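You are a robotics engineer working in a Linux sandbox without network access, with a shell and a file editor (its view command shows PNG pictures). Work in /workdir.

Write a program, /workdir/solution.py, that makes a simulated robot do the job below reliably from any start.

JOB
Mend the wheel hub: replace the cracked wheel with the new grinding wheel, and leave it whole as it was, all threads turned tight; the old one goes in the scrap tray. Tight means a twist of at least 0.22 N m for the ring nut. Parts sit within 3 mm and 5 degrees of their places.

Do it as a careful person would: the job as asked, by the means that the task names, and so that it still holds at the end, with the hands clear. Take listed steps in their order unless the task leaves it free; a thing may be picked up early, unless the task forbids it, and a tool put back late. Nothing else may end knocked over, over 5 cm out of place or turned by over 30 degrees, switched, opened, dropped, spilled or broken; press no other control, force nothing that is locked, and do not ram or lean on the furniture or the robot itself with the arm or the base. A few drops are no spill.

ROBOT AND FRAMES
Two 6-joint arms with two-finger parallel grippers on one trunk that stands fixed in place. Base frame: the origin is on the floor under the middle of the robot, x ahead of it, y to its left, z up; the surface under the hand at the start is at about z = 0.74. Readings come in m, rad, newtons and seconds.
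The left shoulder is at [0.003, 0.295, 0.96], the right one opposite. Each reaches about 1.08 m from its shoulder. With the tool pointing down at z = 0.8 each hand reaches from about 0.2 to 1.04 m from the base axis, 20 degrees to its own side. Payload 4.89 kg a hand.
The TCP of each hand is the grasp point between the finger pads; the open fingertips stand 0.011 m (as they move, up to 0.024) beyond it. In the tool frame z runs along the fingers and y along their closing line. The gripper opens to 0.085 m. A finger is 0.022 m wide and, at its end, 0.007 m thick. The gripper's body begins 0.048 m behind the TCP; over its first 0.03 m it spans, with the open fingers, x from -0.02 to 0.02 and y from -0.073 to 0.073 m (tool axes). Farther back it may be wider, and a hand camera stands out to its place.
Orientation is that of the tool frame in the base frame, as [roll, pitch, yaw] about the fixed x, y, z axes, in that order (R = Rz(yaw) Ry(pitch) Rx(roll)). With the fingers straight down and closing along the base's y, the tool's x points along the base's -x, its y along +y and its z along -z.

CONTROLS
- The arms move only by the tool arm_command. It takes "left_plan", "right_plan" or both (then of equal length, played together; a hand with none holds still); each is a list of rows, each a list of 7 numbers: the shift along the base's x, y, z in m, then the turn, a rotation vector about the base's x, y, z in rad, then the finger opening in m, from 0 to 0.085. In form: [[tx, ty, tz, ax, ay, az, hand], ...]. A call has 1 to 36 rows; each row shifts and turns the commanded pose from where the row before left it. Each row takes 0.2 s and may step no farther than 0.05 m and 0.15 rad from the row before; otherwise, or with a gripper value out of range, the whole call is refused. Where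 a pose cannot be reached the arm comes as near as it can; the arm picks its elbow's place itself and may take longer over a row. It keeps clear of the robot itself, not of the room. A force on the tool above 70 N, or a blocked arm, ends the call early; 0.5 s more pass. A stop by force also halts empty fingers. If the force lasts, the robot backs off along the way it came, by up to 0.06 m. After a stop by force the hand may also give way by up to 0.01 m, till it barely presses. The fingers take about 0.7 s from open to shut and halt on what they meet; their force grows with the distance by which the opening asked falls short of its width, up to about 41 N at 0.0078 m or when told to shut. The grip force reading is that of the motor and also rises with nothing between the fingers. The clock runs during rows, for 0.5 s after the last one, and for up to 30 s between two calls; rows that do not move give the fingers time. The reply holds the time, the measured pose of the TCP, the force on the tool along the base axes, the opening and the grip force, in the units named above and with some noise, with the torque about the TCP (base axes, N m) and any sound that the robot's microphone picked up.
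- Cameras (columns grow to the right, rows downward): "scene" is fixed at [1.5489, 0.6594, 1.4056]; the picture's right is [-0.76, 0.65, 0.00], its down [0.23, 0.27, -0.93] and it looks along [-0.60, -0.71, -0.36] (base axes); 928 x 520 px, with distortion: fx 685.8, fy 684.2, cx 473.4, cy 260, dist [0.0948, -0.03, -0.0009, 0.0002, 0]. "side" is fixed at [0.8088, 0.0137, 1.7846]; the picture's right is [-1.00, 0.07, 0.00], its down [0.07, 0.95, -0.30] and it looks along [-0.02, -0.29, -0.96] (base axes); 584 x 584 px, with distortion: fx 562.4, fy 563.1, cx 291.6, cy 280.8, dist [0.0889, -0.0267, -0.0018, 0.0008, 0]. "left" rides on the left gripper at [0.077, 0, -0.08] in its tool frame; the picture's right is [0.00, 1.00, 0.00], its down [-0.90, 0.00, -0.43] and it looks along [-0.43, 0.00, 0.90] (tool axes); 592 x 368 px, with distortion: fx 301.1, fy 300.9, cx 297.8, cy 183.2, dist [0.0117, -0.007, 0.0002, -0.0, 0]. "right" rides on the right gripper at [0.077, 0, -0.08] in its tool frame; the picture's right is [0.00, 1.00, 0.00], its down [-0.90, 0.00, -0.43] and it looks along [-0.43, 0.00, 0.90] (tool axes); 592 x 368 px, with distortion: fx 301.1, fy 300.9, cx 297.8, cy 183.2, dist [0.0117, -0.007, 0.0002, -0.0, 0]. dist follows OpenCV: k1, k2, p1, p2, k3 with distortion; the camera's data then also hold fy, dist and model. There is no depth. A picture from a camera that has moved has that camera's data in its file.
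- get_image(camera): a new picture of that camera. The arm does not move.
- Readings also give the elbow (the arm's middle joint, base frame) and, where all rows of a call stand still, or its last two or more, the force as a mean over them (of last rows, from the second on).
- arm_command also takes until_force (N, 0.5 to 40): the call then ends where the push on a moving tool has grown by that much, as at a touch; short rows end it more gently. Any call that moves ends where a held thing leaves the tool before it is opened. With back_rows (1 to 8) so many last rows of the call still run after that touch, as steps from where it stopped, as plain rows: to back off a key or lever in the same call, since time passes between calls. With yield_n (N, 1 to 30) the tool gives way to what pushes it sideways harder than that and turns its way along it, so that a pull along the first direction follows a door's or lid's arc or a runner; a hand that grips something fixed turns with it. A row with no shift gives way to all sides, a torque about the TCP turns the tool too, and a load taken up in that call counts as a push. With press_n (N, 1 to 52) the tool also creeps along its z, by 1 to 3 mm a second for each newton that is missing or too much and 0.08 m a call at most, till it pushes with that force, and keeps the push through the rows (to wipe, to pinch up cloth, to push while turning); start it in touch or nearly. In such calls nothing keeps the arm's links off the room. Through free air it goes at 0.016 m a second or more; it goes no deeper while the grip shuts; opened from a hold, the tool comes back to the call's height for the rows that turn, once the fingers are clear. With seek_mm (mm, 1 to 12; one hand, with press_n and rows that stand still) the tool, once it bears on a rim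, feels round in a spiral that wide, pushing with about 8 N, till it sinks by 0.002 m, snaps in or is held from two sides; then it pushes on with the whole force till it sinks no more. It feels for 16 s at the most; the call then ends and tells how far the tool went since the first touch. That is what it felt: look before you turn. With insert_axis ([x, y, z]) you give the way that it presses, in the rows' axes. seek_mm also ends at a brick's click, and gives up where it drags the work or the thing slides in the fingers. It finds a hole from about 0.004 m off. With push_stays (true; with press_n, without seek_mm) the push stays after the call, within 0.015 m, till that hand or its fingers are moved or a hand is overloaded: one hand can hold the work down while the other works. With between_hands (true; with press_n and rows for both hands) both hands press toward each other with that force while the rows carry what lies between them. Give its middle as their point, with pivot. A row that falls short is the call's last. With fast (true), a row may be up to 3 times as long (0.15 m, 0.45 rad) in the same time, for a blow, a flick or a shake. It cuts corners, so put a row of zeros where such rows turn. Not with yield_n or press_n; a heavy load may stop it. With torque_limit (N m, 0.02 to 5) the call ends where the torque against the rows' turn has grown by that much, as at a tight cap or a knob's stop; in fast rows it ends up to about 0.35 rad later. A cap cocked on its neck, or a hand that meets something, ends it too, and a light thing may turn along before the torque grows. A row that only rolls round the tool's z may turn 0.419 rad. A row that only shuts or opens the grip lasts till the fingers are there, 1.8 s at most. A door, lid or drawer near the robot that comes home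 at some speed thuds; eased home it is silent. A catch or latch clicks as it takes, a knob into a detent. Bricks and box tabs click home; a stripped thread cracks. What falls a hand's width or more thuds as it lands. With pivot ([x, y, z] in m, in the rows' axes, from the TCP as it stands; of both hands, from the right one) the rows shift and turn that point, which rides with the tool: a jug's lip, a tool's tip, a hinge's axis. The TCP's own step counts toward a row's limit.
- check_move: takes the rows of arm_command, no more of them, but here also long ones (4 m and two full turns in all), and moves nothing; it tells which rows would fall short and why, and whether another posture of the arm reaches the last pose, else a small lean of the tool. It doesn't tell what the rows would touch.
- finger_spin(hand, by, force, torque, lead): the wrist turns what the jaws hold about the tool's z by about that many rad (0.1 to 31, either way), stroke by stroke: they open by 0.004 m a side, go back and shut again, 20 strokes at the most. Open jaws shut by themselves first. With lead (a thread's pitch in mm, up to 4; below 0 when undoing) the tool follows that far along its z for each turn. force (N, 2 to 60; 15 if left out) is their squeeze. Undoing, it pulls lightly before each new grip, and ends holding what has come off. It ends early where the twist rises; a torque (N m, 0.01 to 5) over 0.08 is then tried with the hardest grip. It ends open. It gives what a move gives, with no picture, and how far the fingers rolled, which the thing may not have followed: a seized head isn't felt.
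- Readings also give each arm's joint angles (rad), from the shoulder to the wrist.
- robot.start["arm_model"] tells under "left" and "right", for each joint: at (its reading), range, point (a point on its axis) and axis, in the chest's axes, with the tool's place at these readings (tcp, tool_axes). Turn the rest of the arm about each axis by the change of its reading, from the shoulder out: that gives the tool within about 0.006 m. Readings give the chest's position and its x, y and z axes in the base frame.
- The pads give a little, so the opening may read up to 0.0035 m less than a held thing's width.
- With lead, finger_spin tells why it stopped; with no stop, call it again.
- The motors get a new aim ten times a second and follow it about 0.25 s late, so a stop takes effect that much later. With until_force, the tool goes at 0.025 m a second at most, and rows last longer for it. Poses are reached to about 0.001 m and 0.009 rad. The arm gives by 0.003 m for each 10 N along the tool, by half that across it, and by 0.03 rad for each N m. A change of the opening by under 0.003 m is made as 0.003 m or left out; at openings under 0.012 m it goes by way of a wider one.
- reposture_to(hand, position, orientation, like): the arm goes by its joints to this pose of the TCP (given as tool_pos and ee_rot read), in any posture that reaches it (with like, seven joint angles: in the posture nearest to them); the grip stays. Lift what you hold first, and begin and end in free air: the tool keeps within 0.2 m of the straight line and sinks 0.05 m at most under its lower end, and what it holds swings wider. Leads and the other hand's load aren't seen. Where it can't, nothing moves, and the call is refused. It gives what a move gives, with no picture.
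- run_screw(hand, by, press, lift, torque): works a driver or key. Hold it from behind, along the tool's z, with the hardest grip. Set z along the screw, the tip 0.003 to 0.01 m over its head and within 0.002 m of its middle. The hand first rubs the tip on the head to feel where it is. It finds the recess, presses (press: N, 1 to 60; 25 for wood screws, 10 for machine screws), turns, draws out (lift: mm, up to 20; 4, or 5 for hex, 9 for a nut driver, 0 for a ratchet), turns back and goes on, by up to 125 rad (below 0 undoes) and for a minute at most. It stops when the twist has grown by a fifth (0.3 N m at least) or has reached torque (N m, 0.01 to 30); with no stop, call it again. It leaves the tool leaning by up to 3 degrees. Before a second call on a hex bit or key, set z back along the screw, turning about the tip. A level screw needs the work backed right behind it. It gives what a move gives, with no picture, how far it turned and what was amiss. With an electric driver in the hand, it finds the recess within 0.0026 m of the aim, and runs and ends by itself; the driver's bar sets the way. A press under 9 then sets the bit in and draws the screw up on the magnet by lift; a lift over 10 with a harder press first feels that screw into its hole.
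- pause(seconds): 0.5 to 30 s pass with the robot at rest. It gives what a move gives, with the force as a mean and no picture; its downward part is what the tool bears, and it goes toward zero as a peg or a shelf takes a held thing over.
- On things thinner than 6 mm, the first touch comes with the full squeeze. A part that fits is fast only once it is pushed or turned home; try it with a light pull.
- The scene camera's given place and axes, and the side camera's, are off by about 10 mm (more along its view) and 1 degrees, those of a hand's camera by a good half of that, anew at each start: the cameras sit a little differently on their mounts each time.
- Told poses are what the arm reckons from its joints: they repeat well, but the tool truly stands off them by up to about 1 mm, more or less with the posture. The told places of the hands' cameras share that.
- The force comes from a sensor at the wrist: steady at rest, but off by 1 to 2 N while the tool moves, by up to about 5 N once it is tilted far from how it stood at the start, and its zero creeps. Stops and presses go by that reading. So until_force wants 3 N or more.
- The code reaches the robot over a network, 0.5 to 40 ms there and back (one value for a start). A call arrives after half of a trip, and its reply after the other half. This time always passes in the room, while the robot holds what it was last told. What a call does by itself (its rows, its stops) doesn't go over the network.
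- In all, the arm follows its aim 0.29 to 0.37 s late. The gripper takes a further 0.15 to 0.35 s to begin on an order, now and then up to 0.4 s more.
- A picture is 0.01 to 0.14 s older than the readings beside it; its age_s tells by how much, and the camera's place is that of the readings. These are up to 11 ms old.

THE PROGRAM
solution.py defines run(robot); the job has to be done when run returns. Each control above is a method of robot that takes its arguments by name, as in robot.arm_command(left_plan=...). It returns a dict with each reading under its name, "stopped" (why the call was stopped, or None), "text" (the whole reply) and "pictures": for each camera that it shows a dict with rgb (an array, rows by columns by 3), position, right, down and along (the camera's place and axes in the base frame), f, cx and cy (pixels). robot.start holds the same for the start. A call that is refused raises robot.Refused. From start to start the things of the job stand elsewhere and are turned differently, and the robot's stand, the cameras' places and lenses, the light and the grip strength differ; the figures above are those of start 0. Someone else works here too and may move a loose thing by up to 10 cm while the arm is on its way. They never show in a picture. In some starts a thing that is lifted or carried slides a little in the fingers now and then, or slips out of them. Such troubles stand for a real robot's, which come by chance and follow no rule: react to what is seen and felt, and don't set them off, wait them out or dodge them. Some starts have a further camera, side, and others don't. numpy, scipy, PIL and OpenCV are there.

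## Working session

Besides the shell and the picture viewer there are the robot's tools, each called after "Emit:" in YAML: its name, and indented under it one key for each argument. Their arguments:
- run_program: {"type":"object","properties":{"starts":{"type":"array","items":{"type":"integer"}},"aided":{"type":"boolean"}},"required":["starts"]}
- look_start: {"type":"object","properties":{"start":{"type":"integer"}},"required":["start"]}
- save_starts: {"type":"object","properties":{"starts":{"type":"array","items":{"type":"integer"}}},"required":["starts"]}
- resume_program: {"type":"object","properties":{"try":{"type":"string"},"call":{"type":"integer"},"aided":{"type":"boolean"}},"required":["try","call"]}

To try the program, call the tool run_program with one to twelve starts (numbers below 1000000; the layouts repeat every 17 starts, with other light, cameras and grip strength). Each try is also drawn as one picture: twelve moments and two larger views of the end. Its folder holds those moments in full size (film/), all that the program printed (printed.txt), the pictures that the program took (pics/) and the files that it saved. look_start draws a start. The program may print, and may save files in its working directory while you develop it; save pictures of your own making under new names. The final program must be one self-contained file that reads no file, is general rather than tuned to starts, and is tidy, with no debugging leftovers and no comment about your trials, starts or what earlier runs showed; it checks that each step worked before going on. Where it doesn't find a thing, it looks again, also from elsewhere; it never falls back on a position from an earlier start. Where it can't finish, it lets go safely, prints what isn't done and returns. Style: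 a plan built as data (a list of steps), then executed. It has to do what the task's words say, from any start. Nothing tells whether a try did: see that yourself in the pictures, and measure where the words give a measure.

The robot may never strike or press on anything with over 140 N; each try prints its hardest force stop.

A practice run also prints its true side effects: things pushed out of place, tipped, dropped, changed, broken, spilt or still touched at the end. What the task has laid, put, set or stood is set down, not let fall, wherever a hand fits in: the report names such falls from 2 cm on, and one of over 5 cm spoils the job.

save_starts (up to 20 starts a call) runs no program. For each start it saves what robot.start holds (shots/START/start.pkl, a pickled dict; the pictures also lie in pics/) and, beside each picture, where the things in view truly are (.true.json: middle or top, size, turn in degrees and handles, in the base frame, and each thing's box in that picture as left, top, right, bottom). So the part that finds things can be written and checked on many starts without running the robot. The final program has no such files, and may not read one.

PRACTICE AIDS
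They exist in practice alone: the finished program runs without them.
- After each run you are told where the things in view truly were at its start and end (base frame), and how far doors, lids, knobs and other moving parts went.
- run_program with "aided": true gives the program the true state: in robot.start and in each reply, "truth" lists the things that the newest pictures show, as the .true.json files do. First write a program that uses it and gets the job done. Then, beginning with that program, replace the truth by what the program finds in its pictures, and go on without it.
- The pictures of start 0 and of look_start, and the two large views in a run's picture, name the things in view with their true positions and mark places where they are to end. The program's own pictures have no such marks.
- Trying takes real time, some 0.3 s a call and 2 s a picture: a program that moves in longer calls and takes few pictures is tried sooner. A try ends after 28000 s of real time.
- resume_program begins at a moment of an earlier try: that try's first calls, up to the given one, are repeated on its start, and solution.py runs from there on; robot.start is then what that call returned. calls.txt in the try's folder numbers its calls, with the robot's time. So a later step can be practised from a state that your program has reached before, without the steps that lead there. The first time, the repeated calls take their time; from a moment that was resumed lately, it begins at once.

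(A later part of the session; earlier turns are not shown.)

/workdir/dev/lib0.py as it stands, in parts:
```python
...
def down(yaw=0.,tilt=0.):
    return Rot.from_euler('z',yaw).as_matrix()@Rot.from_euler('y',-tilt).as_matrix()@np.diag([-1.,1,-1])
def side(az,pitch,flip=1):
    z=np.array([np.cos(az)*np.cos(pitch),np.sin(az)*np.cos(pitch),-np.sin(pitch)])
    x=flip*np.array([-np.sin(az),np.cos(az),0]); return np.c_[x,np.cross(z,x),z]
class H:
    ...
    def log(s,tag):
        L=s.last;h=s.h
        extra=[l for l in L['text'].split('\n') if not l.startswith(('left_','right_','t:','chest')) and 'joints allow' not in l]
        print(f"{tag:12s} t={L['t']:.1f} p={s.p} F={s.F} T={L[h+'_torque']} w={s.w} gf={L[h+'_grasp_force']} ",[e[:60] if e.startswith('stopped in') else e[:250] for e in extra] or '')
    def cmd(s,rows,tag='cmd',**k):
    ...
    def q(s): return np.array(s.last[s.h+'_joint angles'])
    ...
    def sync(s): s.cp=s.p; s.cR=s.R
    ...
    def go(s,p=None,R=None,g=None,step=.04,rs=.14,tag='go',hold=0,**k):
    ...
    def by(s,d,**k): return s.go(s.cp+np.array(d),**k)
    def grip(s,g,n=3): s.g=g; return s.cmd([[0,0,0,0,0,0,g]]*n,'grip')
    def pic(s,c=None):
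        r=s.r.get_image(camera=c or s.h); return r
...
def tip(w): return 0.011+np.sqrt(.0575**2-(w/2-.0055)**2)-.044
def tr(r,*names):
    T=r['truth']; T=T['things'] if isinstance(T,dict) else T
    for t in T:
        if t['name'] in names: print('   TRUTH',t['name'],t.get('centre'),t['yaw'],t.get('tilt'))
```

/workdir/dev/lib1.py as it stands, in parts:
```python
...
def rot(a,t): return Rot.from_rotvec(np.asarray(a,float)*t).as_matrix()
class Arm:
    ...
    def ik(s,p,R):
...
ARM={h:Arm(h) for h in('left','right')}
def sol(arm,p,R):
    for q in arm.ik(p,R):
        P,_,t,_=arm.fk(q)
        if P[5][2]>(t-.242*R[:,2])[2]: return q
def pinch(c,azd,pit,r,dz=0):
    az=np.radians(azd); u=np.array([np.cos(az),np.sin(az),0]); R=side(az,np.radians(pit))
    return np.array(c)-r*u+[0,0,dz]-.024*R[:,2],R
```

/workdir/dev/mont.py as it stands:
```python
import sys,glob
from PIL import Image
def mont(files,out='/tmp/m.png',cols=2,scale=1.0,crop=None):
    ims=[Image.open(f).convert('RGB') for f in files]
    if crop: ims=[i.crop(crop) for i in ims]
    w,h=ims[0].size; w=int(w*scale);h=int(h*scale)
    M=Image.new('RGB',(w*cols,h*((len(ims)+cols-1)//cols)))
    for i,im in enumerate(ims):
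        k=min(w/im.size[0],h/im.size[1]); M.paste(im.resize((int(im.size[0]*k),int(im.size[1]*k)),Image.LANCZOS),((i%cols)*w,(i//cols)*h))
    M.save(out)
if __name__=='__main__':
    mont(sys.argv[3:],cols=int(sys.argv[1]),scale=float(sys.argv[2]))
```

View /tmp/m.png

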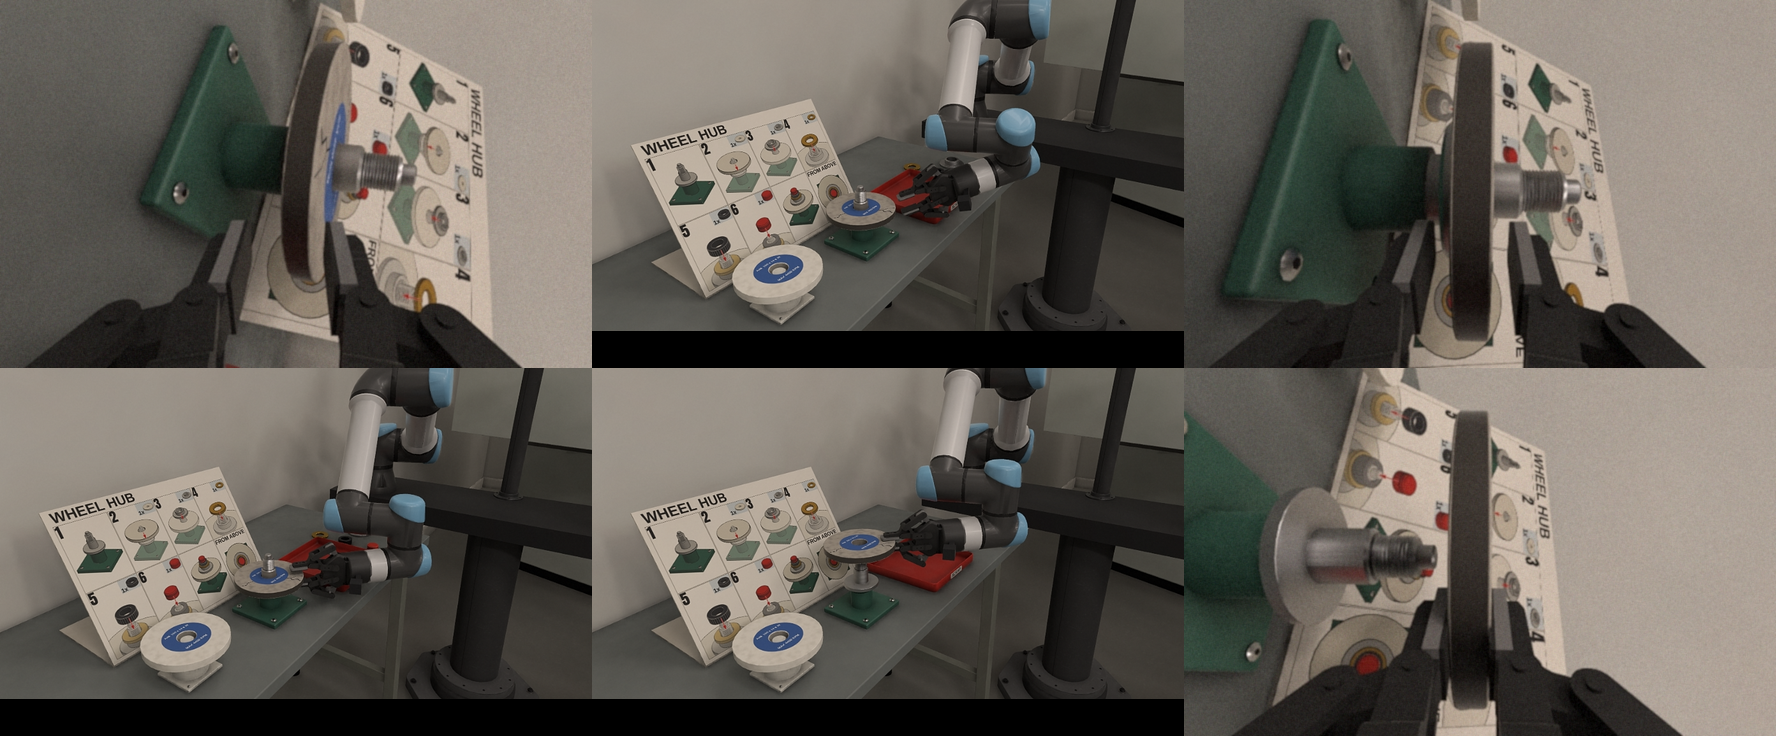

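```bash
cd /workdir/dev; tail -1 ../runs/012_start13/calls.txt; cat > plan2.py <<'E'
from plan0 import *
def traypath(c,az):
    u=np.array([np.cos(az),np.sin(az),0]); out=[]
    for th,w,hE,back in ((24,.014,.16,0),(24,.014,.061,0),(24,.032,.061,0),(36,.05,.051,0),(48,.066,.042,0),(60,.07,.033,0),(60,.07,.033,.025),(60,.07,.1,.025)):
        t=np.radians(th); R=side(az,t); h=min(hE,.061)
        E=c+(.075-np.sqrt(.15**2-h**2)-back)*u+[0,0,hE]
        d=-R[:,1]*np.sign(R[2,1])
        out.append((E+(.03-tip(w))*R[:,2]-w/2*d,R,w))
    return out
if __name__=='__main__':
  for h,hub,yaw in [('right',(.85,-.29),0),('right',(.85,-.19),0),('right',(.8,-.34),0),('right',(.8,-.24),0),('left',(.806,.255),np.pi/4),('left',(.771,.29),np.pi/4)]:
    arm=ARM[h]; Y=rot([0,0,1],yaw); c=np.r_[hub,.744]+Y@[-.25,0,0]; print(h,hub)
    for az in (-75,-60,-45,-30,-15,0,15):
        qs=[sol(arm,p,R) for p,R,w in traypath(c,np.radians(az)+yaw)]
        if any(q is None for q in qs): continue
        qs=np.array(qs); print('  ',az,'min',qs.min(0).round(2)[[0,1,3,4,5,6]],'max',qs.max(0).round(2)[[0,1,3,4,5,6]])
E
python3 plan2.py
sed -n '/^def traypath/,/return out/p' plan2.py >> lib1.py
cat > e7.py <<'E'
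def run(robot):
    a=H(robot,'right'); arm=ARM['right']; a.g=0
    az=np.radians(-25); c=np.array([.6,-.29,.744])+.02*np.array([np.cos(az),np.sin(az),0])
    P=traypath(c,az)
    a.by([0,0,.03]); a.go(*P[0][:2],step=.025,rs=.07); a.pic(); print(a.q)
    a.go(P[1][0]+[0,0,.012],hold=2); a.by([0,0,-.02],until_force=3,step=.002); tr(a.pic('scene'),'cracked wheel'); a.pic()
    for p,R,w in P[2:]:
        a.go(p,R,g=w,step=.008,rs=.05,hold=1); tr(a.pic('scene'),'cracked wheel')
    print(a.q); a.pic()
E
cat lib0.py lib1.py e7.py > ../solution.py; rm /tmp/m.png
```

```text
168 367.9 s get_image
right (0.85, -0.29)
   -60 min [ 0.27  0.72  1.38 -0.89 -2.72 -0.3 ] max [ 0.49  0.99  1.43 -0.7  -2.08 -0.07]
   -45 min [ 0.23  0.59  1.56 -0.69 -2.62 -0.7 ] max [ 0.47  0.75  1.71 -0.07 -2.01 -0.57]
   -30 min [ 0.17  0.37  1.71 -0.52 -2.38 -1.1 ] max [ 0.39  0.62  2.01  0.37 -1.9  -0.91]
   -15 min [ 0.09  0.2   1.82 -0.41 -2.02 -1.36] max [ 0.23  0.55  2.23  0.63 -1.74 -1.24]
   0 min [-0.02  0.08  1.89 -0.36 -1.57 -1.58] max [-0.01  0.51  2.38  0.74 -1.56 -1.58]
   15 min [-0.29  0.06  1.91 -0.38 -1.39 -1.92] max [-0.11  0.5   2.41  0.7  -1.07 -1.81]
right (0.85, -0.19)
   -75 min [ 0.43  0.55  1.49  1.51  2.08 -2.94] max [ 0.62  0.83  1.78  2.33  2.6  -2.4 ]
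   -60 min [ 0.44  0.58  1.16 -1.08 -2.3  -3.04] max [ 0.64  0.98  1.85  2.47  2.71 -0.02]
   -45 min [ 0.42  0.74  1.35 -0.86 -2.7  -0.41] max [ 0.64  0.94  1.4  -0.49 -2.06 -0.34]
   -30 min [ 0.38  0.55  1.51 -0.67 -2.54 -0.88] max [ 0.6   0.73  1.74  0.09 -1.98 -0.69]
   -15 min [ 0.32  0.36  1.65 -0.52 -2.25 -1.21] max [ 0.5   0.64  2.01  0.44 -1.85 -1.02]
   0 min [ 0.24  0.21  1.76 -0.42 -1.87 -1.44] max [ 0.32  0.58  2.21  0.64 -1.69 -1.35]
   15 min [ 0.09  0.14  1.81 -0.39 -1.51 -1.68] max [ 0.14  0.56  2.31  0.71 -1.41 -1.64]
right (0.8, -0.34)
   -60 min [ 0.19  0.58  1.64 -0.74 -2.72 -0.38] max [ 0.45  0.85  1.69 -0.46 -2.06 -0.18]
   -45 min [ 0.14  0.43  1.79 -0.56 -2.59 -0.79] max [ 0.41  0.63  1.96  0.13 -1.98 -0.66]
   -30 min [ 0.07  0.21  1.92 -0.42 -2.3  -1.17] max [ 0.3   0.49  2.23  0.53 -1.85 -1.01]
   -15 min [-0.04  0.03  2.02 -0.33 -1.88 -1.43] max [ 0.08  0.43  2.45  0.76 -1.68 -1.36]
   0 min [-0.27 -0.1   2.08 -0.31 -1.49 -1.73] max [-0.17  0.4   2.57  0.83 -1.33 -1.68]
   15 min [-0.6  -0.05  2.08 -0.36 -1.31 -2.1 ] max [-0.29  0.41  2.55  0.68 -0.8  -2.  ]
right (0.8, -0.24)
   -75 min [ 0.39  0.42  1.74  1.65  2.09 -2.99] max [ 0.6   0.72  2.    2.47  2.62 -2.44]
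   -45 min [ 0.37  0.6   1.61 -0.72 -2.69 -0.47] max [ 0.62  0.82  1.67 -0.3  -2.05 -0.39]
   -30 min [ 0.32  0.41  1.75 -0.55 -2.51 -0.92] max [ 0.56  0.6   1.97  0.24 -1.95 -0.76]
   -15 min [ 0.24  0.21  1.88 -0.41 -2.2  -1.25] max [ 0.43  0.52  2.23  0.58 -1.81 -1.1 ]
   0 min [ 0.13  0.05  1.97 -0.34 -1.75 -1.49] max [ 0.2   0.46  2.42  0.76 -1.64 -1.45]
   15 min [-0.12 -0.03  2.01 -0.34 -1.45 -1.8 ] max [ 0.02  0.44  2.51  0.78 -1.23 -1.73]
left (0.806, 0.255)
   -75 min [ 0.2   0.29  1.55 -0.5  -1.45  1.35] max [ 0.28  0.7   2.1   0.59 -1.28  1.44]
   -60 min [ 0.36  0.33  1.52 -0.5  -1.69  1.62] max [ 0.39  0.71  2.05  0.58 -1.62  1.66]
   -45 min [ 0.44  0.43  1.44 -0.57 -2.08  1.82] max [ 0.56  0.76  1.89  0.44 -1.78  1.98]
   -30 min [ 0.5   0.59  1.3  -0.71 -2.4   2.07] max [ 0.67  0.84  1.65  0.18 -1.92  2.29]
   -15 min [ 0.54  0.81  1.12 -0.91 -2.62  2.46] max [ 0.73  0.94  1.31 -0.29 -2.02  2.62]
   15 min [0.57 0.66 1.39 1.7  2.09 0.06] max [0.74 0.91 1.59 2.32 2.67 0.5 ]
left (0.771, 0.29)
   -75 min [ 0.12  0.2   1.72 -0.44 -1.42  1.3 ] max [ 0.23  0.61  2.24  0.64 -1.2   1.4 ]
   -60 min [ 0.32  0.22  1.7  -0.43 -1.64  1.6 ] max [ 0.34  0.62  2.19  0.65 -1.6   1.62]
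   -45 min [ 0.4   0.33  1.62 -0.49 -2.05  1.8 ] max [ 0.53  0.66  2.05  0.53 -1.77  1.94]
   -30 min [ 0.47  0.49  1.49 -0.62 -2.39  2.06] max [ 0.66  0.73  1.81  0.27 -1.91  2.27]
   -15 min [ 0.52  0.7   1.33 -0.8  -2.62  2.45] max [ 0.73  0.85  1.5  -0.18 -2.02  2.6 ]
   15 min [0.56 0.57 1.57 1.79 2.09 0.04] max [0.74 0.83 1.76 2.41 2.68 0.5 ]
```

Emit:
resume_program:
  try: "runs/012_start13"
  call: 166
  aided: true

```text
start 13: the program ran to its end; ended at 388 s after 20 calls; force stops 0; side effects: none; picture: runs/013_start13/film.png
truly, at the start (base frame, m): grinding wheel middle [1.09, -0.28, 0.807], turned -180.0 degrees; outer flange middle [0.85, -0.29, 0.834], turned -180.0 degrees; thrust washer middle [0.85, -0.29, 0.847], turned -180.0 degrees; ring nut middle [0.85, -0.29, 0.857], turned -180.0 degrees; nose cap middle [0.85, -0.29, 0.873], turned -180.0 degrees; cracked wheel middle [0.85, -0.29, 0.817], turned -180.0 degrees; hub tray top [0.6, -0.29, 0.744], turned -180.0 degrees; scrap tray middle [0.6, -0.29, 0.752], turned -180.0 degrees
truly, at the end (base frame, m): grinding wheel middle [1.09, -0.28, 0.807], turned -180.0 degrees; outer flange middle [0.349, -0.33, 0.75], turned -180.0 degrees; thrust washer middle [0.44, -0.419, 0.743], turned -180.0 degrees; ring nut middle [0.441, -0.329, 0.747], turned -135.0 degrees; nose cap middle [0.44, -0.239, 0.748], turned -180.0 degrees; cracked wheel middle [0.632, -0.305, 0.751], turned -163.0 degrees; hub tray top [0.606, -0.291, 0.744], turned 180.0 degrees; scrap tray middle [0.606, -0.291, 0.752], turned 180.0 degrees; leaflet middle [0.945, -0.488, 0.873], turned 178.0 degrees
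go           t=369.6 p=[ 0.7991 -0.2438  0.9228] F=[-1.3  1.6 -7.1] T=[0.19, 0.13, 0.0] w=0.0139 gf=41.6  
go           t=372.2 p=[ 0.5685 -0.2756  0.908 ] F=[ 0.5  0.9 -6.6] T=[0.14, 0.19, -0.08] w=0.0139 gf=41.8  
[ 0.307  0.323  0.     2.011  0.216 -2.241 -1.213]
go           t=374.1 p=[ 0.5685 -0.2754  0.8214] F=[-0.2  1.2 -6.2] T=[0.14, 0.21, -0.04] w=0.0139 gf=42.0  
go           t=376.2 p=[ 0.5687 -0.2753  0.8126] F=[ 0.4  1.  -6.1] T=[0.12, 0.08, -0.02] w=0.0139 gf=41.8  ['stopped in row 8 (right hand): the force on the tool changed']
   TRUTH cracked wheel [0.631, -0.304, 0.781] -160.0 24
go           t=377.3 p=[ 0.5728 -0.2773  0.816 ] F=[-0.4  0.7 -4. ] T=[-0.01, -0.2, 0.0] w=0.032 gf=1.3  
   TRUTH cracked wheel [0.631, -0.304, 0.779] -160.0 22
go           t=379.1 p=[ 0.5774 -0.2801  0.8094] F=[-1.5  1.  -3.1] T=[0.01, -0.11, 0.03] w=0.0503 gf=1.2  
   TRUTH cracked wheel [0.631, -0.304, 0.773] -161.0 17
go           t=381.0 p=[ 0.5851 -0.2835  0.7986] F=[-1.6  0.8 -2.9] T=[-0.02, -0.06, 0.03] w=0.0665 gf=1.1  
   TRUTH cracked wheel [0.632, -0.305, 0.766] -162.0 11
go           t=382.8 p=[ 0.5872 -0.2841  0.7822] F=[-0.2  0.4 -3. ] T=[0.0, 0.03, 0.02] w=0.0707 gf=0.8  
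   TRUTH cracked wheel [0.633, -0.305, 0.755] -163.0 3
go           t=385.3 p=[ 0.5642 -0.2743  0.7815] F=[ 0.2  0.2 -0.3] T=[0.03, -0.01, 0.03] w=0.0704 gf=0.1  
   TRUTH cracked wheel [0.632, -0.305, 0.751] -163.0 0
go           t=388.0 p=[ 0.5723 -0.2778  0.8482] F=[ 0.8 -0.2 -1.1] T=[0.06, 0.01, 0.01] w=0.0704 gf=0.1  
   TRUTH cracked wheel [0.632, -0.305, 0.751] -163.0 0
[ 0.14   0.494  0.     1.712 -0.492 -1.84  -1.052]
```

```bash
cd /workdir; R=$(ls -d runs/* | tail -1); python3 -c "
import sys,glob; sys.path.insert(0,'dev'); from mont import *
mont(sorted(glob.glob('$R/pics/*scene.png'))[-7:-1],cols=3,scale=1.6,crop=(380,100,720,320))"; head -5 $R/printed.txt | cut -c1-200
```

```text
go           t=369.6 p=[ 0.7991 -0.2438  0.9228] F=[-1.3  1.6 -7.1] T=[0.19, 0.13, 0.0] w=0.0139 gf=41.6  
go           t=372.2 p=[ 0.5685 -0.2756  0.908 ] F=[ 0.5  0.9 -6.6] T=[0.14, 0.19, -0.08] w=0.0139 gf=41.8  
[ 0.307  0.323  0.     2.011  0.216 -2.241 -1.213]
go           t=374.1 p=[ 0.5685 -0.2754  0.8214] F=[-0.2  1.2 -6.2] T=[0.14, 0.21, -0.04] w=0.0139 gf=42.0  
go           t=376.2 p=[ 0.5687 -0.2753  0.8126] F=[ 0.4  1.  -6.1] T=[0.12, 0.08, -0.02] w=0.0139 gf=41.8  ['stopped in row 8 (right hand): the force on the tool changed']
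```

View /tmp/m.png

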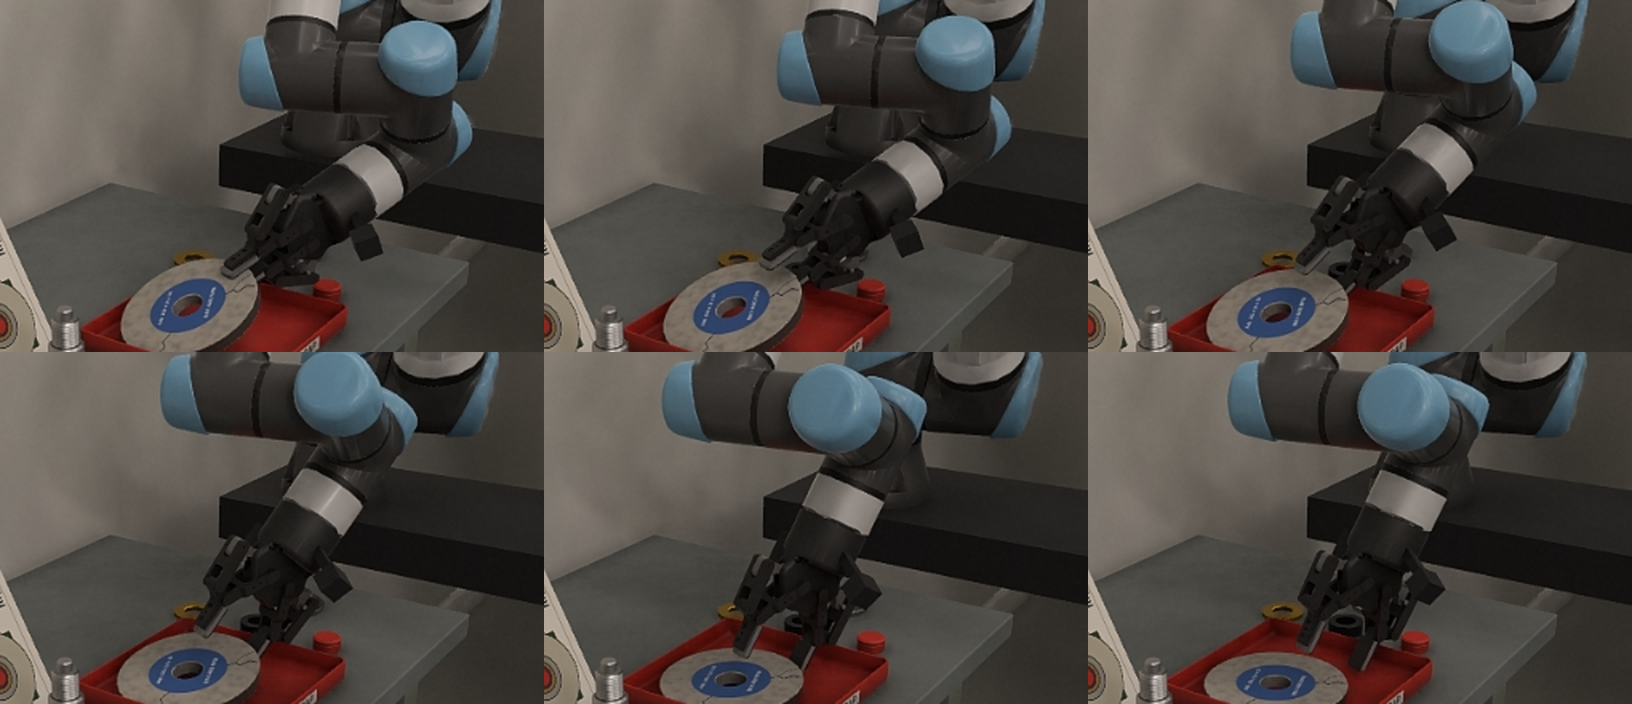

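```bash
cd /workdir/dev; tail -1 ../runs/013_start13/calls.txt
cat > e8.py <<'E'
def run(robot):
    a=H(robot,'right'); arm=ARM['right']; a.g=.035
    c=np.array([1.09,-.28,.807]); az=-25
    a.go(a.cp+[0,0,.12]); a.go(*pinch(c,az,8,.20,.16),rs=.08); a.pic()
    a.go(*pinch(c,az,8,.088,.09)); a.pic();  print(a.q)
    a.go(*pinch(c,az,8,.088,.008),until_force=6,step=.005); a.pic(); a.pic('scene')
    a.go(*pinch(c,az,8,.046,.003),until_force=6,step=.005); a.pic(); a.pic('scene'); print(a.q)
    a.go(hold=3); a.grip(.022,1); a.go(a.cp+[0,0,.007],g=0,step=.002);a.go(hold=3); tr(a.pic('scene'),'grinding wheel')
    a.by([0,0,.02],until_force=15,step=.004); a.go(hold=3); tr(a.pic('scene'),'grinding wheel'); a.pic()
    a.by([0,0,.08],step=.02)
    hub=np.array([.85,-.29,.817])
    a.go(*pinch(hub,-42,0,.046,.09),step=.025,rs=.07,hold=3); tr(a.pic('scene'),'grinding wheel'); a.pic()
E
cat lib0.py lib1.py e8.py > ../solution.py; rm /tmp/m.png
```

```text
186 388.1 s get_image
```

Emit:
resume_program:
  try: "runs/013_start13"
  call: 184
  aided: true

```text
start 13: the program ran to its end; ended at 415 s after 24 calls; force stops 0; side effects: hub wheel is still touched; picture: runs/014_start13/film.png
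truly, at the start (base frame, m): grinding wheel middle [1.09, -0.28, 0.807], turned -180.0 degrees; outer flange middle [0.85, -0.29, 0.834], turned -180.0 degrees; thrust washer middle [0.85, -0.29, 0.847], turned -180.0 degrees; ring nut middle [0.85, -0.29, 0.857], turned -180.0 degrees; nose cap middle [0.85, -0.29, 0.873], turned -180.0 degrees; cracked wheel middle [0.85, -0.29, 0.817], turned -180.0 degrees; hub tray top [0.6, -0.29, 0.744], turned -180.0 degrees; scrap tray middle [0.6, -0.29, 0.752], turned -180.0 degrees
truly, at the end (base frame, m): grinding wheel middle [0.851, -0.291, 0.907], turned 163.0 degrees; outer flange middle [0.349, -0.33, 0.75], turned -180.0 degrees; thrust washer middle [0.44, -0.419, 0.743], turned -180.0 degrees; nose cap middle [0.44, -0.239, 0.748], turned -180.0 degrees; cracked wheel middle [0.632, -0.305, 0.751], turned -163.0 degrees; hub tray top [0.605, -0.291, 0.744], turned 180.0 degrees; scrap tray middle [0.605, -0.291, 0.752], turned 180.0 degrees; leaflet middle [0.945, -0.488, 0.873], turned 178.0 degrees
go           t=389.4 p=[ 0.5719 -0.2775  0.9658] F=[ 0.6 -0.3 -0.7] T=[0.07, 0.03, 0.02] w=0.0355 gf=0.2  
go           t=392.7 p=[ 0.8874 -0.1857  0.971 ] F=[-0.8  0.8 -2.2] T=[0.02, -0.24, 0.01] w=0.0355 gf=0.1  
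go           t=394.1 p=[ 0.9888 -0.2324  0.9012] F=[-0.3  1.4 -2. ] T=[0.02, -0.21, -0.06] w=0.0355 gf=0.1  
[ 0.211  1.175  0.     0.63   0.065 -2.213 -1.466]
go           t=398.2 p=[ 0.989  -0.2329  0.8193] F=[-0.6  1.5 -1.1] T=[0.07, -0.08, -0.05] w=0.0355 gf=0.1  
go           t=400.6 p=[ 1.0265 -0.2512  0.8137] F=[-0.7  1.5 -1.6] T=[0.02, -0.16, -0.08] w=0.0355 gf=0.1  
[ 0.178  1.405  0.     0.384  0.052 -2.18  -1.475]
go           t=402.1 p=[ 1.0264 -0.2509  0.8138] F=[-0.8  1.7 -1.9] T=[-0.01, -0.2, -0.1] w=0.0355 gf=0.2  
grip         t=403.3 p=[ 1.0263 -0.2509  0.8135] F=[-1.1  1.8 -3.4] T=[0.02, -0.2, -0.1] w=0.0228 gf=0.4  
go           t=404.8 p=[ 1.0277 -0.2511  0.8205] F=[ 1.1  2.1 -3.9] T=[-0.04, -0.37, 0.01] w=0.0139 gf=42.2  
go           t=406.2 p=[ 1.0277 -0.2511  0.8206] F=[ 1.3  2.  -4. ] T=[-0.02, -0.34, 0.03] w=0.0139 gf=42.0  
   TRUTH grinding wheel [1.091, -0.28, 0.811] -180.0 7
go           t=408.0 p=[ 1.0264 -0.2509  0.8409] F=[-0.6  1.1 -6.9] T=[0.21, 0.15, -0.03] w=0.0139 gf=41.7  
go           t=409.4 p=[ 1.0262 -0.2509  0.8406] F=[-0.5  1.4 -7.2] T=[0.18, 0.11, -0.07] w=0.0139 gf=42.2  
   TRUTH grinding wheel [1.09, -0.28, 0.829] 180.0 9
go           t=411.8 p=[ 1.0265 -0.2505  0.9207] F=[-0.6  1.5 -7.3] T=[0.17, 0.07, -0.09] w=0.0139 gf=41.9  
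go           t=415.0 p=[ 0.7987 -0.2434  0.9073] F=[-0.6  1.6 -6.9] T=[0.23, 0.14, -0.03] w=0.0139 gf=41.9  
   TRUTH grinding wheel [0.851, -0.291, 0.907] 163.0 1
```

```bash
cd /workdir; R=$(ls -d runs/* | tail -1); python3 dev/mont.py 3 1 $(ls $R/pics/*.png | tail -11 | sed -e 4d -e 7d)
```

```text
(no output)
```

View /tmp/m.png

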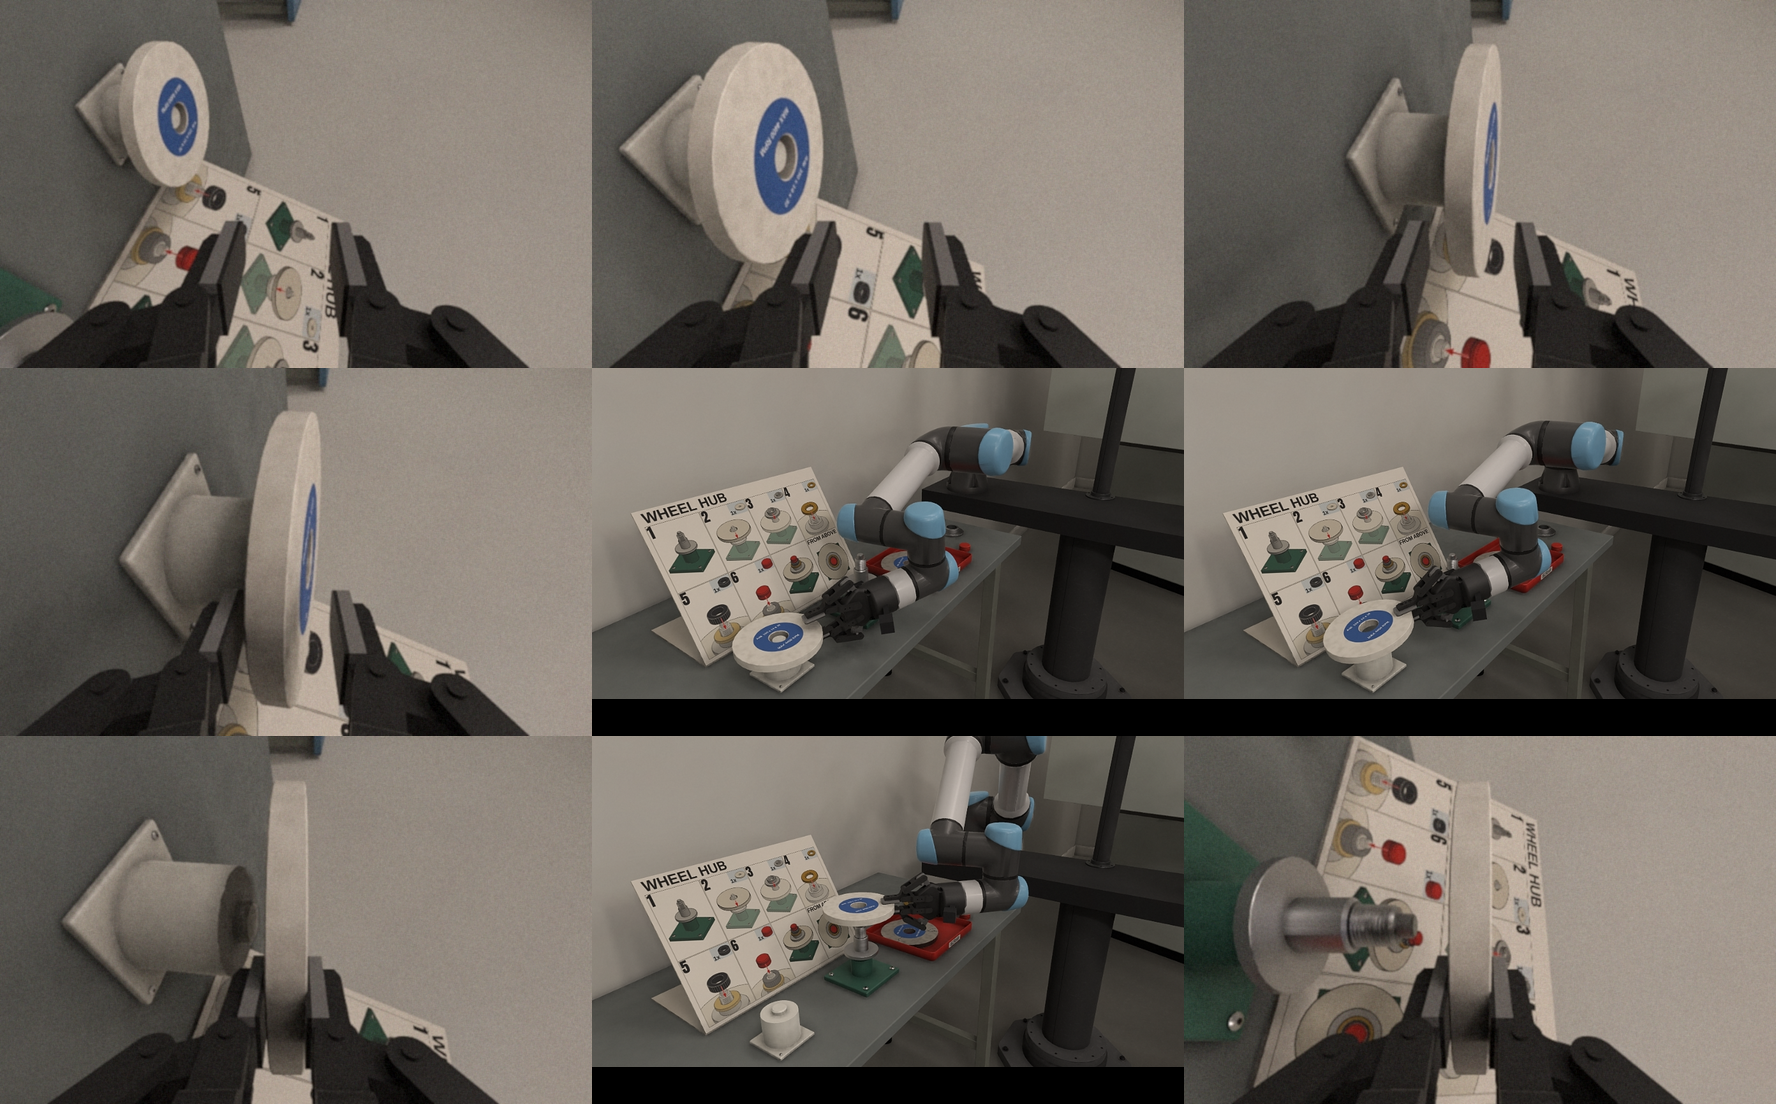

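```bash
cd /workdir/dev; tail -3 ../runs/014_start13/calls.txt
cat > e9.py <<'E'
def run(robot):
    a=H(robot,'right'); arm=ARM['right']; a.g=0
    hub=np.array([.85,-.29,.817]); p0,R0=pinch(hub,-42,0,.046,0); p0=p0+[-.001,.001,0]
    for off in ([0,0,0],[.0035,.0035,0],[.0025,-.0025,0]):
        a.go(p0+off+[0,0,.078],R0,hold=2)
        a.go(p0+off+[0,0,-.003],until_force=4,step=.003,tag='down'); print('  h',a.p[2]-p0[2]); tr(a.pic('scene'),'grinding wheel')
        for k in range(2):
          if a.p[2]-p0[2]>.004:
            a.cmd([[0,0,0,0,0,0,0]]*3,press_n=8,seek_mm=5,insert_axis=[0,0,-1],tag='seek'); print('  h',a.p[2]-p0[2]); tr(a.pic('scene'),'grinding wheel')
        a.by([0,0,p0[2]+.078-a.cp[2]],step=.005,until_force=15,hold=2); a.sync()
E
cat lib0.py lib1.py e9.py > ../solution.py; rm /tmp/m.png
```

```text
206 415.0 s arm_command
207 415.0 s get_image
208 415.0 s get_image
```

Emit:
resume_program:
  try: "runs/014_start13"
  call: 206
  aided: true

```text
start 13: the program ran to its end; ended at 463 s after 16 calls; force stops 0; side effects: hub wheel is still touched; picture: runs/015_start13/film.png
truly, at the start (base frame, m): grinding wheel middle [1.09, -0.28, 0.807], turned -180.0 degrees; outer flange middle [0.85, -0.29, 0.834], turned -180.0 degrees; thrust washer middle [0.85, -0.29, 0.847], turned -180.0 degrees; ring nut middle [0.85, -0.29, 0.857], turned -180.0 degrees; nose cap middle [0.85, -0.29, 0.873], turned -180.0 degrees; cracked wheel middle [0.85, -0.29, 0.817], turned -180.0 degrees; hub tray top [0.6, -0.29, 0.744], turned -180.0 degrees; scrap tray middle [0.6, -0.29, 0.752], turned -180.0 degrees
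truly, at the end (base frame, m): grinding wheel middle [0.85, -0.29, 0.896], turned 162.0 degrees; outer flange middle [0.349, -0.33, 0.75], turned -180.0 degrees; ring nut middle [0.441, -0.329, 0.747], turned -135.0 degrees; cracked wheel middle [0.632, -0.305, 0.751], turned -163.0 degrees; hub tray top [0.605, -0.291, 0.744], turned 180.0 degrees; scrap tray middle [0.605, -0.291, 0.752], turned 180.0 degrees; leaflet middle [0.945, -0.488, 0.873], turned 178.0 degrees
go           t=416.3 p=[ 0.7971 -0.2419  0.8957] F=[-1.   1.5 -5.9] T=[0.34, 0.25, 0.03] w=0.0139 gf=41.6  
down         t=422.5 p=[ 0.7977 -0.2425  0.8176] F=[-1.4  1.6 -3. ] T=[0.11, -0.12, 0.03] w=0.0139 gf=41.4  ['stopped in row 27 (right hand): the force on the tool change']
  h 0.0006000000000000449
   TRUTH grinding wheel [0.85, -0.29, 0.817] 163.0 0
go           t=427.6 p=[ 0.7968 -0.242   0.8945] F=[-0.7  1.4 -7.2] T=[0.2, 0.1, 0.02] w=0.0139 gf=41.1  
go           t=428.9 p=[ 0.7999 -0.2391  0.8947] F=[-1.6  0.8 -7.1] T=[0.22, 0.13, 0.15] w=0.0139 gf=41.3  
down         t=432.9 p=[ 0.8007 -0.2397  0.8486] F=[-0.3  1.2 -4.6] T=[0.05, 0.01, 0.06] w=0.0139 gf=41.0  ['stopped in row 18 (right hand): the force on the tool change']
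  h 0.03160000000000007
   TRUTH grinding wheel [0.853, -0.287, 0.848] 163.0 0
seek         t=441.7 p=[ 0.7992 -0.2402  0.8153] F=[-0.1  2.1 -4.3] T=[0.18, 0.1, 0.02] w=0.0139 gf=42.0  ['the right tool went since the first touch: [-0.0014, -0.0007, -0.0327]', 'stopped in row 3 (right hand): it sank and bears again, or i']
  h -0.0016999999999999238
   TRUTH grinding wheel [0.85, -0.29, 0.819] 161.0 3
go           t=445.9 p=[ 0.799  -0.2405  0.8947] F=[-1.3  1.4 -7.8] T=[0.17, 0.1, 0.03] w=0.0139 gf=41.8  
go           t=447.2 p=[ 0.7994 -0.2446  0.8948] F=[-1.3  1.7 -7. ] T=[0.21, 0.16, 0.02] w=0.0139 gf=42.2  
down         t=451.4 p=[ 0.8001 -0.2442  0.8481] F=[-0.6  1.4 -4.8] T=[0.19, 0.11, 0.04] w=0.0139 gf=41.5  ['stopped in row 18 (right hand): the force on the tool change']
  h 0.031100000000000017
   TRUTH grinding wheel [0.853, -0.292, 0.848] 162.0 0
seek         t=459.2 p=[ 0.7974 -0.2421  0.8158] F=[-1.3  1.9 -3.9] T=[0.17, 0.1, 0.14] w=0.0139 gf=41.5  ['the right tool went since the first touch: [-0.0027, 0.0021, -0.0323]', 'stopped in row 3 (right hand): it sank and bears again, or i']
  h -0.0011999999999999789
   TRUTH grinding wheel [0.85, -0.29, 0.818] 162.0 2
go           t=463.4 p=[ 0.7973 -0.2415  0.8935] F=[-1.4  1.7 -7.6] T=[0.17, 0.1, 0.04] w=0.0139 gf=41.5
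```

```bash
cd /workdir/dev; sed -n '207,209p' ../runs/015_start13/calls.txt
cat > e10.py <<'E'
def run(robot):
    a=H(robot,'right'); arm=ARM['right']; a.g=0
    c=np.array([.85,-.29,.817]); az=-42
    a.cp,a.cR=pinch(c,az,0,.046,0); a.cp=a.cp+[-.001,.001,0]
    a.grip(.03,1); a.go(*pinch(c,az,15,.087),until_force=6,step=.005); a.go(*pinch(c,az,15,.087,.15))
    hub=np.array([.85,-.29,0]); off=np.array([0.0003,-.001,0])
    a.go(hub+[-.1,0,1.05],side(0,.2))
    p=hub+[-.3,0,1.05]; R=down(); q=[q for q in arm.ik(p,R) if q[5]>0][0]
    a.last=robot.reposture_to(hand='right',position=list(p),orientation=list(Rot.from_matrix(R).as_euler('xyz')),like=list(q)); a.log('repost'); print(a.q); a.cp=np.array(p);a.cR=R
    def fetch(xy,ztip,w,ow,name,zseat):
        a.go([xy[0],xy[1],.87],g=ow); a.pic(); a.go([xy[0],xy[1],.74+ztip+tip(w)],step=.02,hold=2); a.grip(0,1); a.go([xy[0],xy[1],.93]); a.go(hub+off+[0,0,.885+ztip+tip(w)],hold=2); tr(a.pic(),name)
        a.go(hub+off+[0,0,zseat+ztip+tip(w)-.003],until_force=4,step=.003,tag='down'); print('  h',a.p[2]-zseat-ztip-tip(w)); tr(a.pic(),name)
    fetch((.349,-.331),.009,.044,.065,'outer flange',.824); a.grip(.06,1); a.go(hub+[0,0,.95]); tr(a.pic(),'outer flange')
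    fetch((.44,-.42),.001,.052,.07,'thrust washer',.844); a.grip(.07,1); a.go(hub+[0,0,.95]); tr(a.pic(),'thrust washer')
    fetch((.441,-.33),.002,.042,.06,'ring nut',.85)
E
cat lib0.py lib1.py e10.py > ../solution.py; rm /tmp/m.png
```

```text
207 416.3 s arm_command
208 422.5 s arm_command
209 422.5 s get_imagerm: cannot remove '/tmp/m.png': No such file or directory
```

Emit:
resume_program:
  try: "runs/015_start13"
  call: 208
  aided: true

```text
start 13: the program ran to its end; ended at 485 s after 38 calls; force stops 0; side effects: hub nut is still touched; picture: runs/016_start13/film.png
truly, at the start (base frame, m): grinding wheel middle [1.09, -0.28, 0.807], turned -180.0 degrees; outer flange middle [0.85, -0.29, 0.834], turned -180.0 degrees; thrust washer middle [0.85, -0.29, 0.847], turned -180.0 degrees; ring nut middle [0.85, -0.29, 0.857], turned -180.0 degrees; nose cap middle [0.85, -0.29, 0.873], turned -180.0 degrees; cracked wheel middle [0.85, -0.29, 0.817], turned -180.0 degrees; hub tray top [0.6, -0.29, 0.744], turned -180.0 degrees; scrap tray middle [0.6, -0.29, 0.752], turned -180.0 degrees
truly, at the end (base frame, m): grinding wheel middle [0.85, -0.29, 0.817], turned 163.0 degrees; outer flange middle [0.85, -0.29, 0.834], turned 176.0 degrees; thrust washer middle [0.85, -0.289, 0.847], turned -180.0 degrees; ring nut middle [0.85, -0.29, 0.869], turned -135.0 degrees; nose cap middle [0.44, -0.239, 0.748], turned -180.0 degrees; cracked wheel middle [0.632, -0.305, 0.751], turned -163.0 degrees; hub tray top [0.605, -0.291, 0.744], turned 180.0 degrees; leaflet middle [0.945, -0.488, 0.873], turned 178.0 degrees; scrap tray middle [0.605, -0.291, 0.752], turned 180.0 degrees

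   TRUTH outer flange [0.851, -0.29, 0.891] 177.0 0
down         t=449.6 p=[ 0.8515 -0.291   0.8731] F=[ 0.1 -0.2 -3.1] T=[0.02, 0.03, 0.01] w=0.044 gf=41.0  ['stopped in row 17 (right hand): the force on the tool change']
  h 0.018018242584318382
   TRUTH outer flange [0.852, -0.29, 0.849] 177.0 1
grip         t=450.8 p=[ 0.8512 -0.291   0.8728] F=[ 0.2 -0.3 -0.8] T=[0.07, 0.03, 0.01] w=0.0604 gf=0.0  
go           t=451.9 p=[ 0.8505 -0.2901  0.9494] F=[ 0.2 -0.5 -1. ] T=[0.09, 0.03, -0.01] w=0.0604 gf=0.0  
   TRUTH outer flange [0.851, -0.29, 0.84] 176.0 9
go           t=454.9 p=[ 0.4402 -0.42    0.87  ] F=[ 0.2 -0.2 -0.5] T=[0.03, 0.03, 0.02] w=0.0704 gf=0.1  
go           t=457.1 p=[ 0.4406 -0.4194  0.7613] F=[ 0.5 -0.7 -0.3] T=[0.14, 0.08, 0.0] w=0.0704 gf=0.0  
grip         t=459.1 p=[ 0.4406 -0.4194  0.7615] F=[ 0.6 -0.5  0.1] T=[0.09, 0.07, 0.01] w=0.052 gf=41.5  
go           t=460.7 p=[ 0.4402 -0.4196  0.9306] F=[ 0.7 -0.3 -2.1] T=[0.06, 0.08, 0.0] w=0.052 gf=41.4  
go           t=463.9 p=[ 0.851  -0.2907  0.9068] F=[ 0.1 -0.6 -1.6] T=[0.08, 0.01, 0.0] w=0.052 gf=41.5  
   TRUTH thrust washer [0.85, -0.289, 0.888] -180.0 0
down         t=467.9 p=[ 0.8507 -0.2909  0.8656] F=[-0.3 -0.4  0.4] T=[0.07, -0.03, 0.03] w=0.052 gf=41.4  ['stopped in row 15 (right hand): the force on the tool change']
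  h -0.00012150407425311205
   TRUTH thrust washer [0.85, -0.289, 0.847] -180.0 0
grip         t=469.3 p=[ 0.8507 -0.2909  0.8656] F=[ 0.1 -0.2 -0.2] T=[0.01, 0.02, 0.03] w=0.07 gf=0.2  
go           t=470.6 p=[ 0.8505 -0.2899  0.9494] F=[ 0.4 -0.8 -0.9] T=[0.11, 0.08, -0.02] w=0.07 gf=0.0  
   TRUTH thrust washer [0.85, -0.289, 0.847] -180.0 0
go           t=473.5 p=[ 0.4408 -0.3297  0.8694] F=[ 0.5 -0.1 -0.3] T=[0.02, 0.08, 0.02] w=0.06 gf=0.1  
go           t=475.8 p=[ 0.4411 -0.3296  0.7639] F=[ 0.5 -0.5 -0.1] T=[0.11, 0.04, 0.03] w=0.06 gf=0.1  
grip         t=477.6 p=[ 0.4411 -0.3295  0.7639] F=[ 0.4 -0.2 -0.1] T=[0.05, 0.01, 0.03] w=0.0405 gf=41.4  
go           t=479.2 p=[ 0.4406 -0.3298  0.9292] F=[ 0.3 -0.3 -1.8] T=[0.03, 0.05, 0.01] w=0.0405 gf=40.9  
go           t=482.4 p=[ 0.8501 -0.2915  0.9084] F=[ 0.4 -0.1 -1.4] T=[0.02, 0.04, 0.01] w=0.0405 gf=42.0  
   TRUTH ring nut [0.851, -0.29, 0.887] -135.0 0
down         t=484.6 p=[ 0.8498 -0.2908  0.8909] F=[-0.2 -0.3 -0.9] T=[0.11, 0.06, 0.02] w=0.0405 gf=40.8  ['stopped in row 8 (right hand): the force on the tool changed']
  h 0.016528527200371526
   TRUTH ring nut [0.85, -0.29, 0.869] -135.0 0
```

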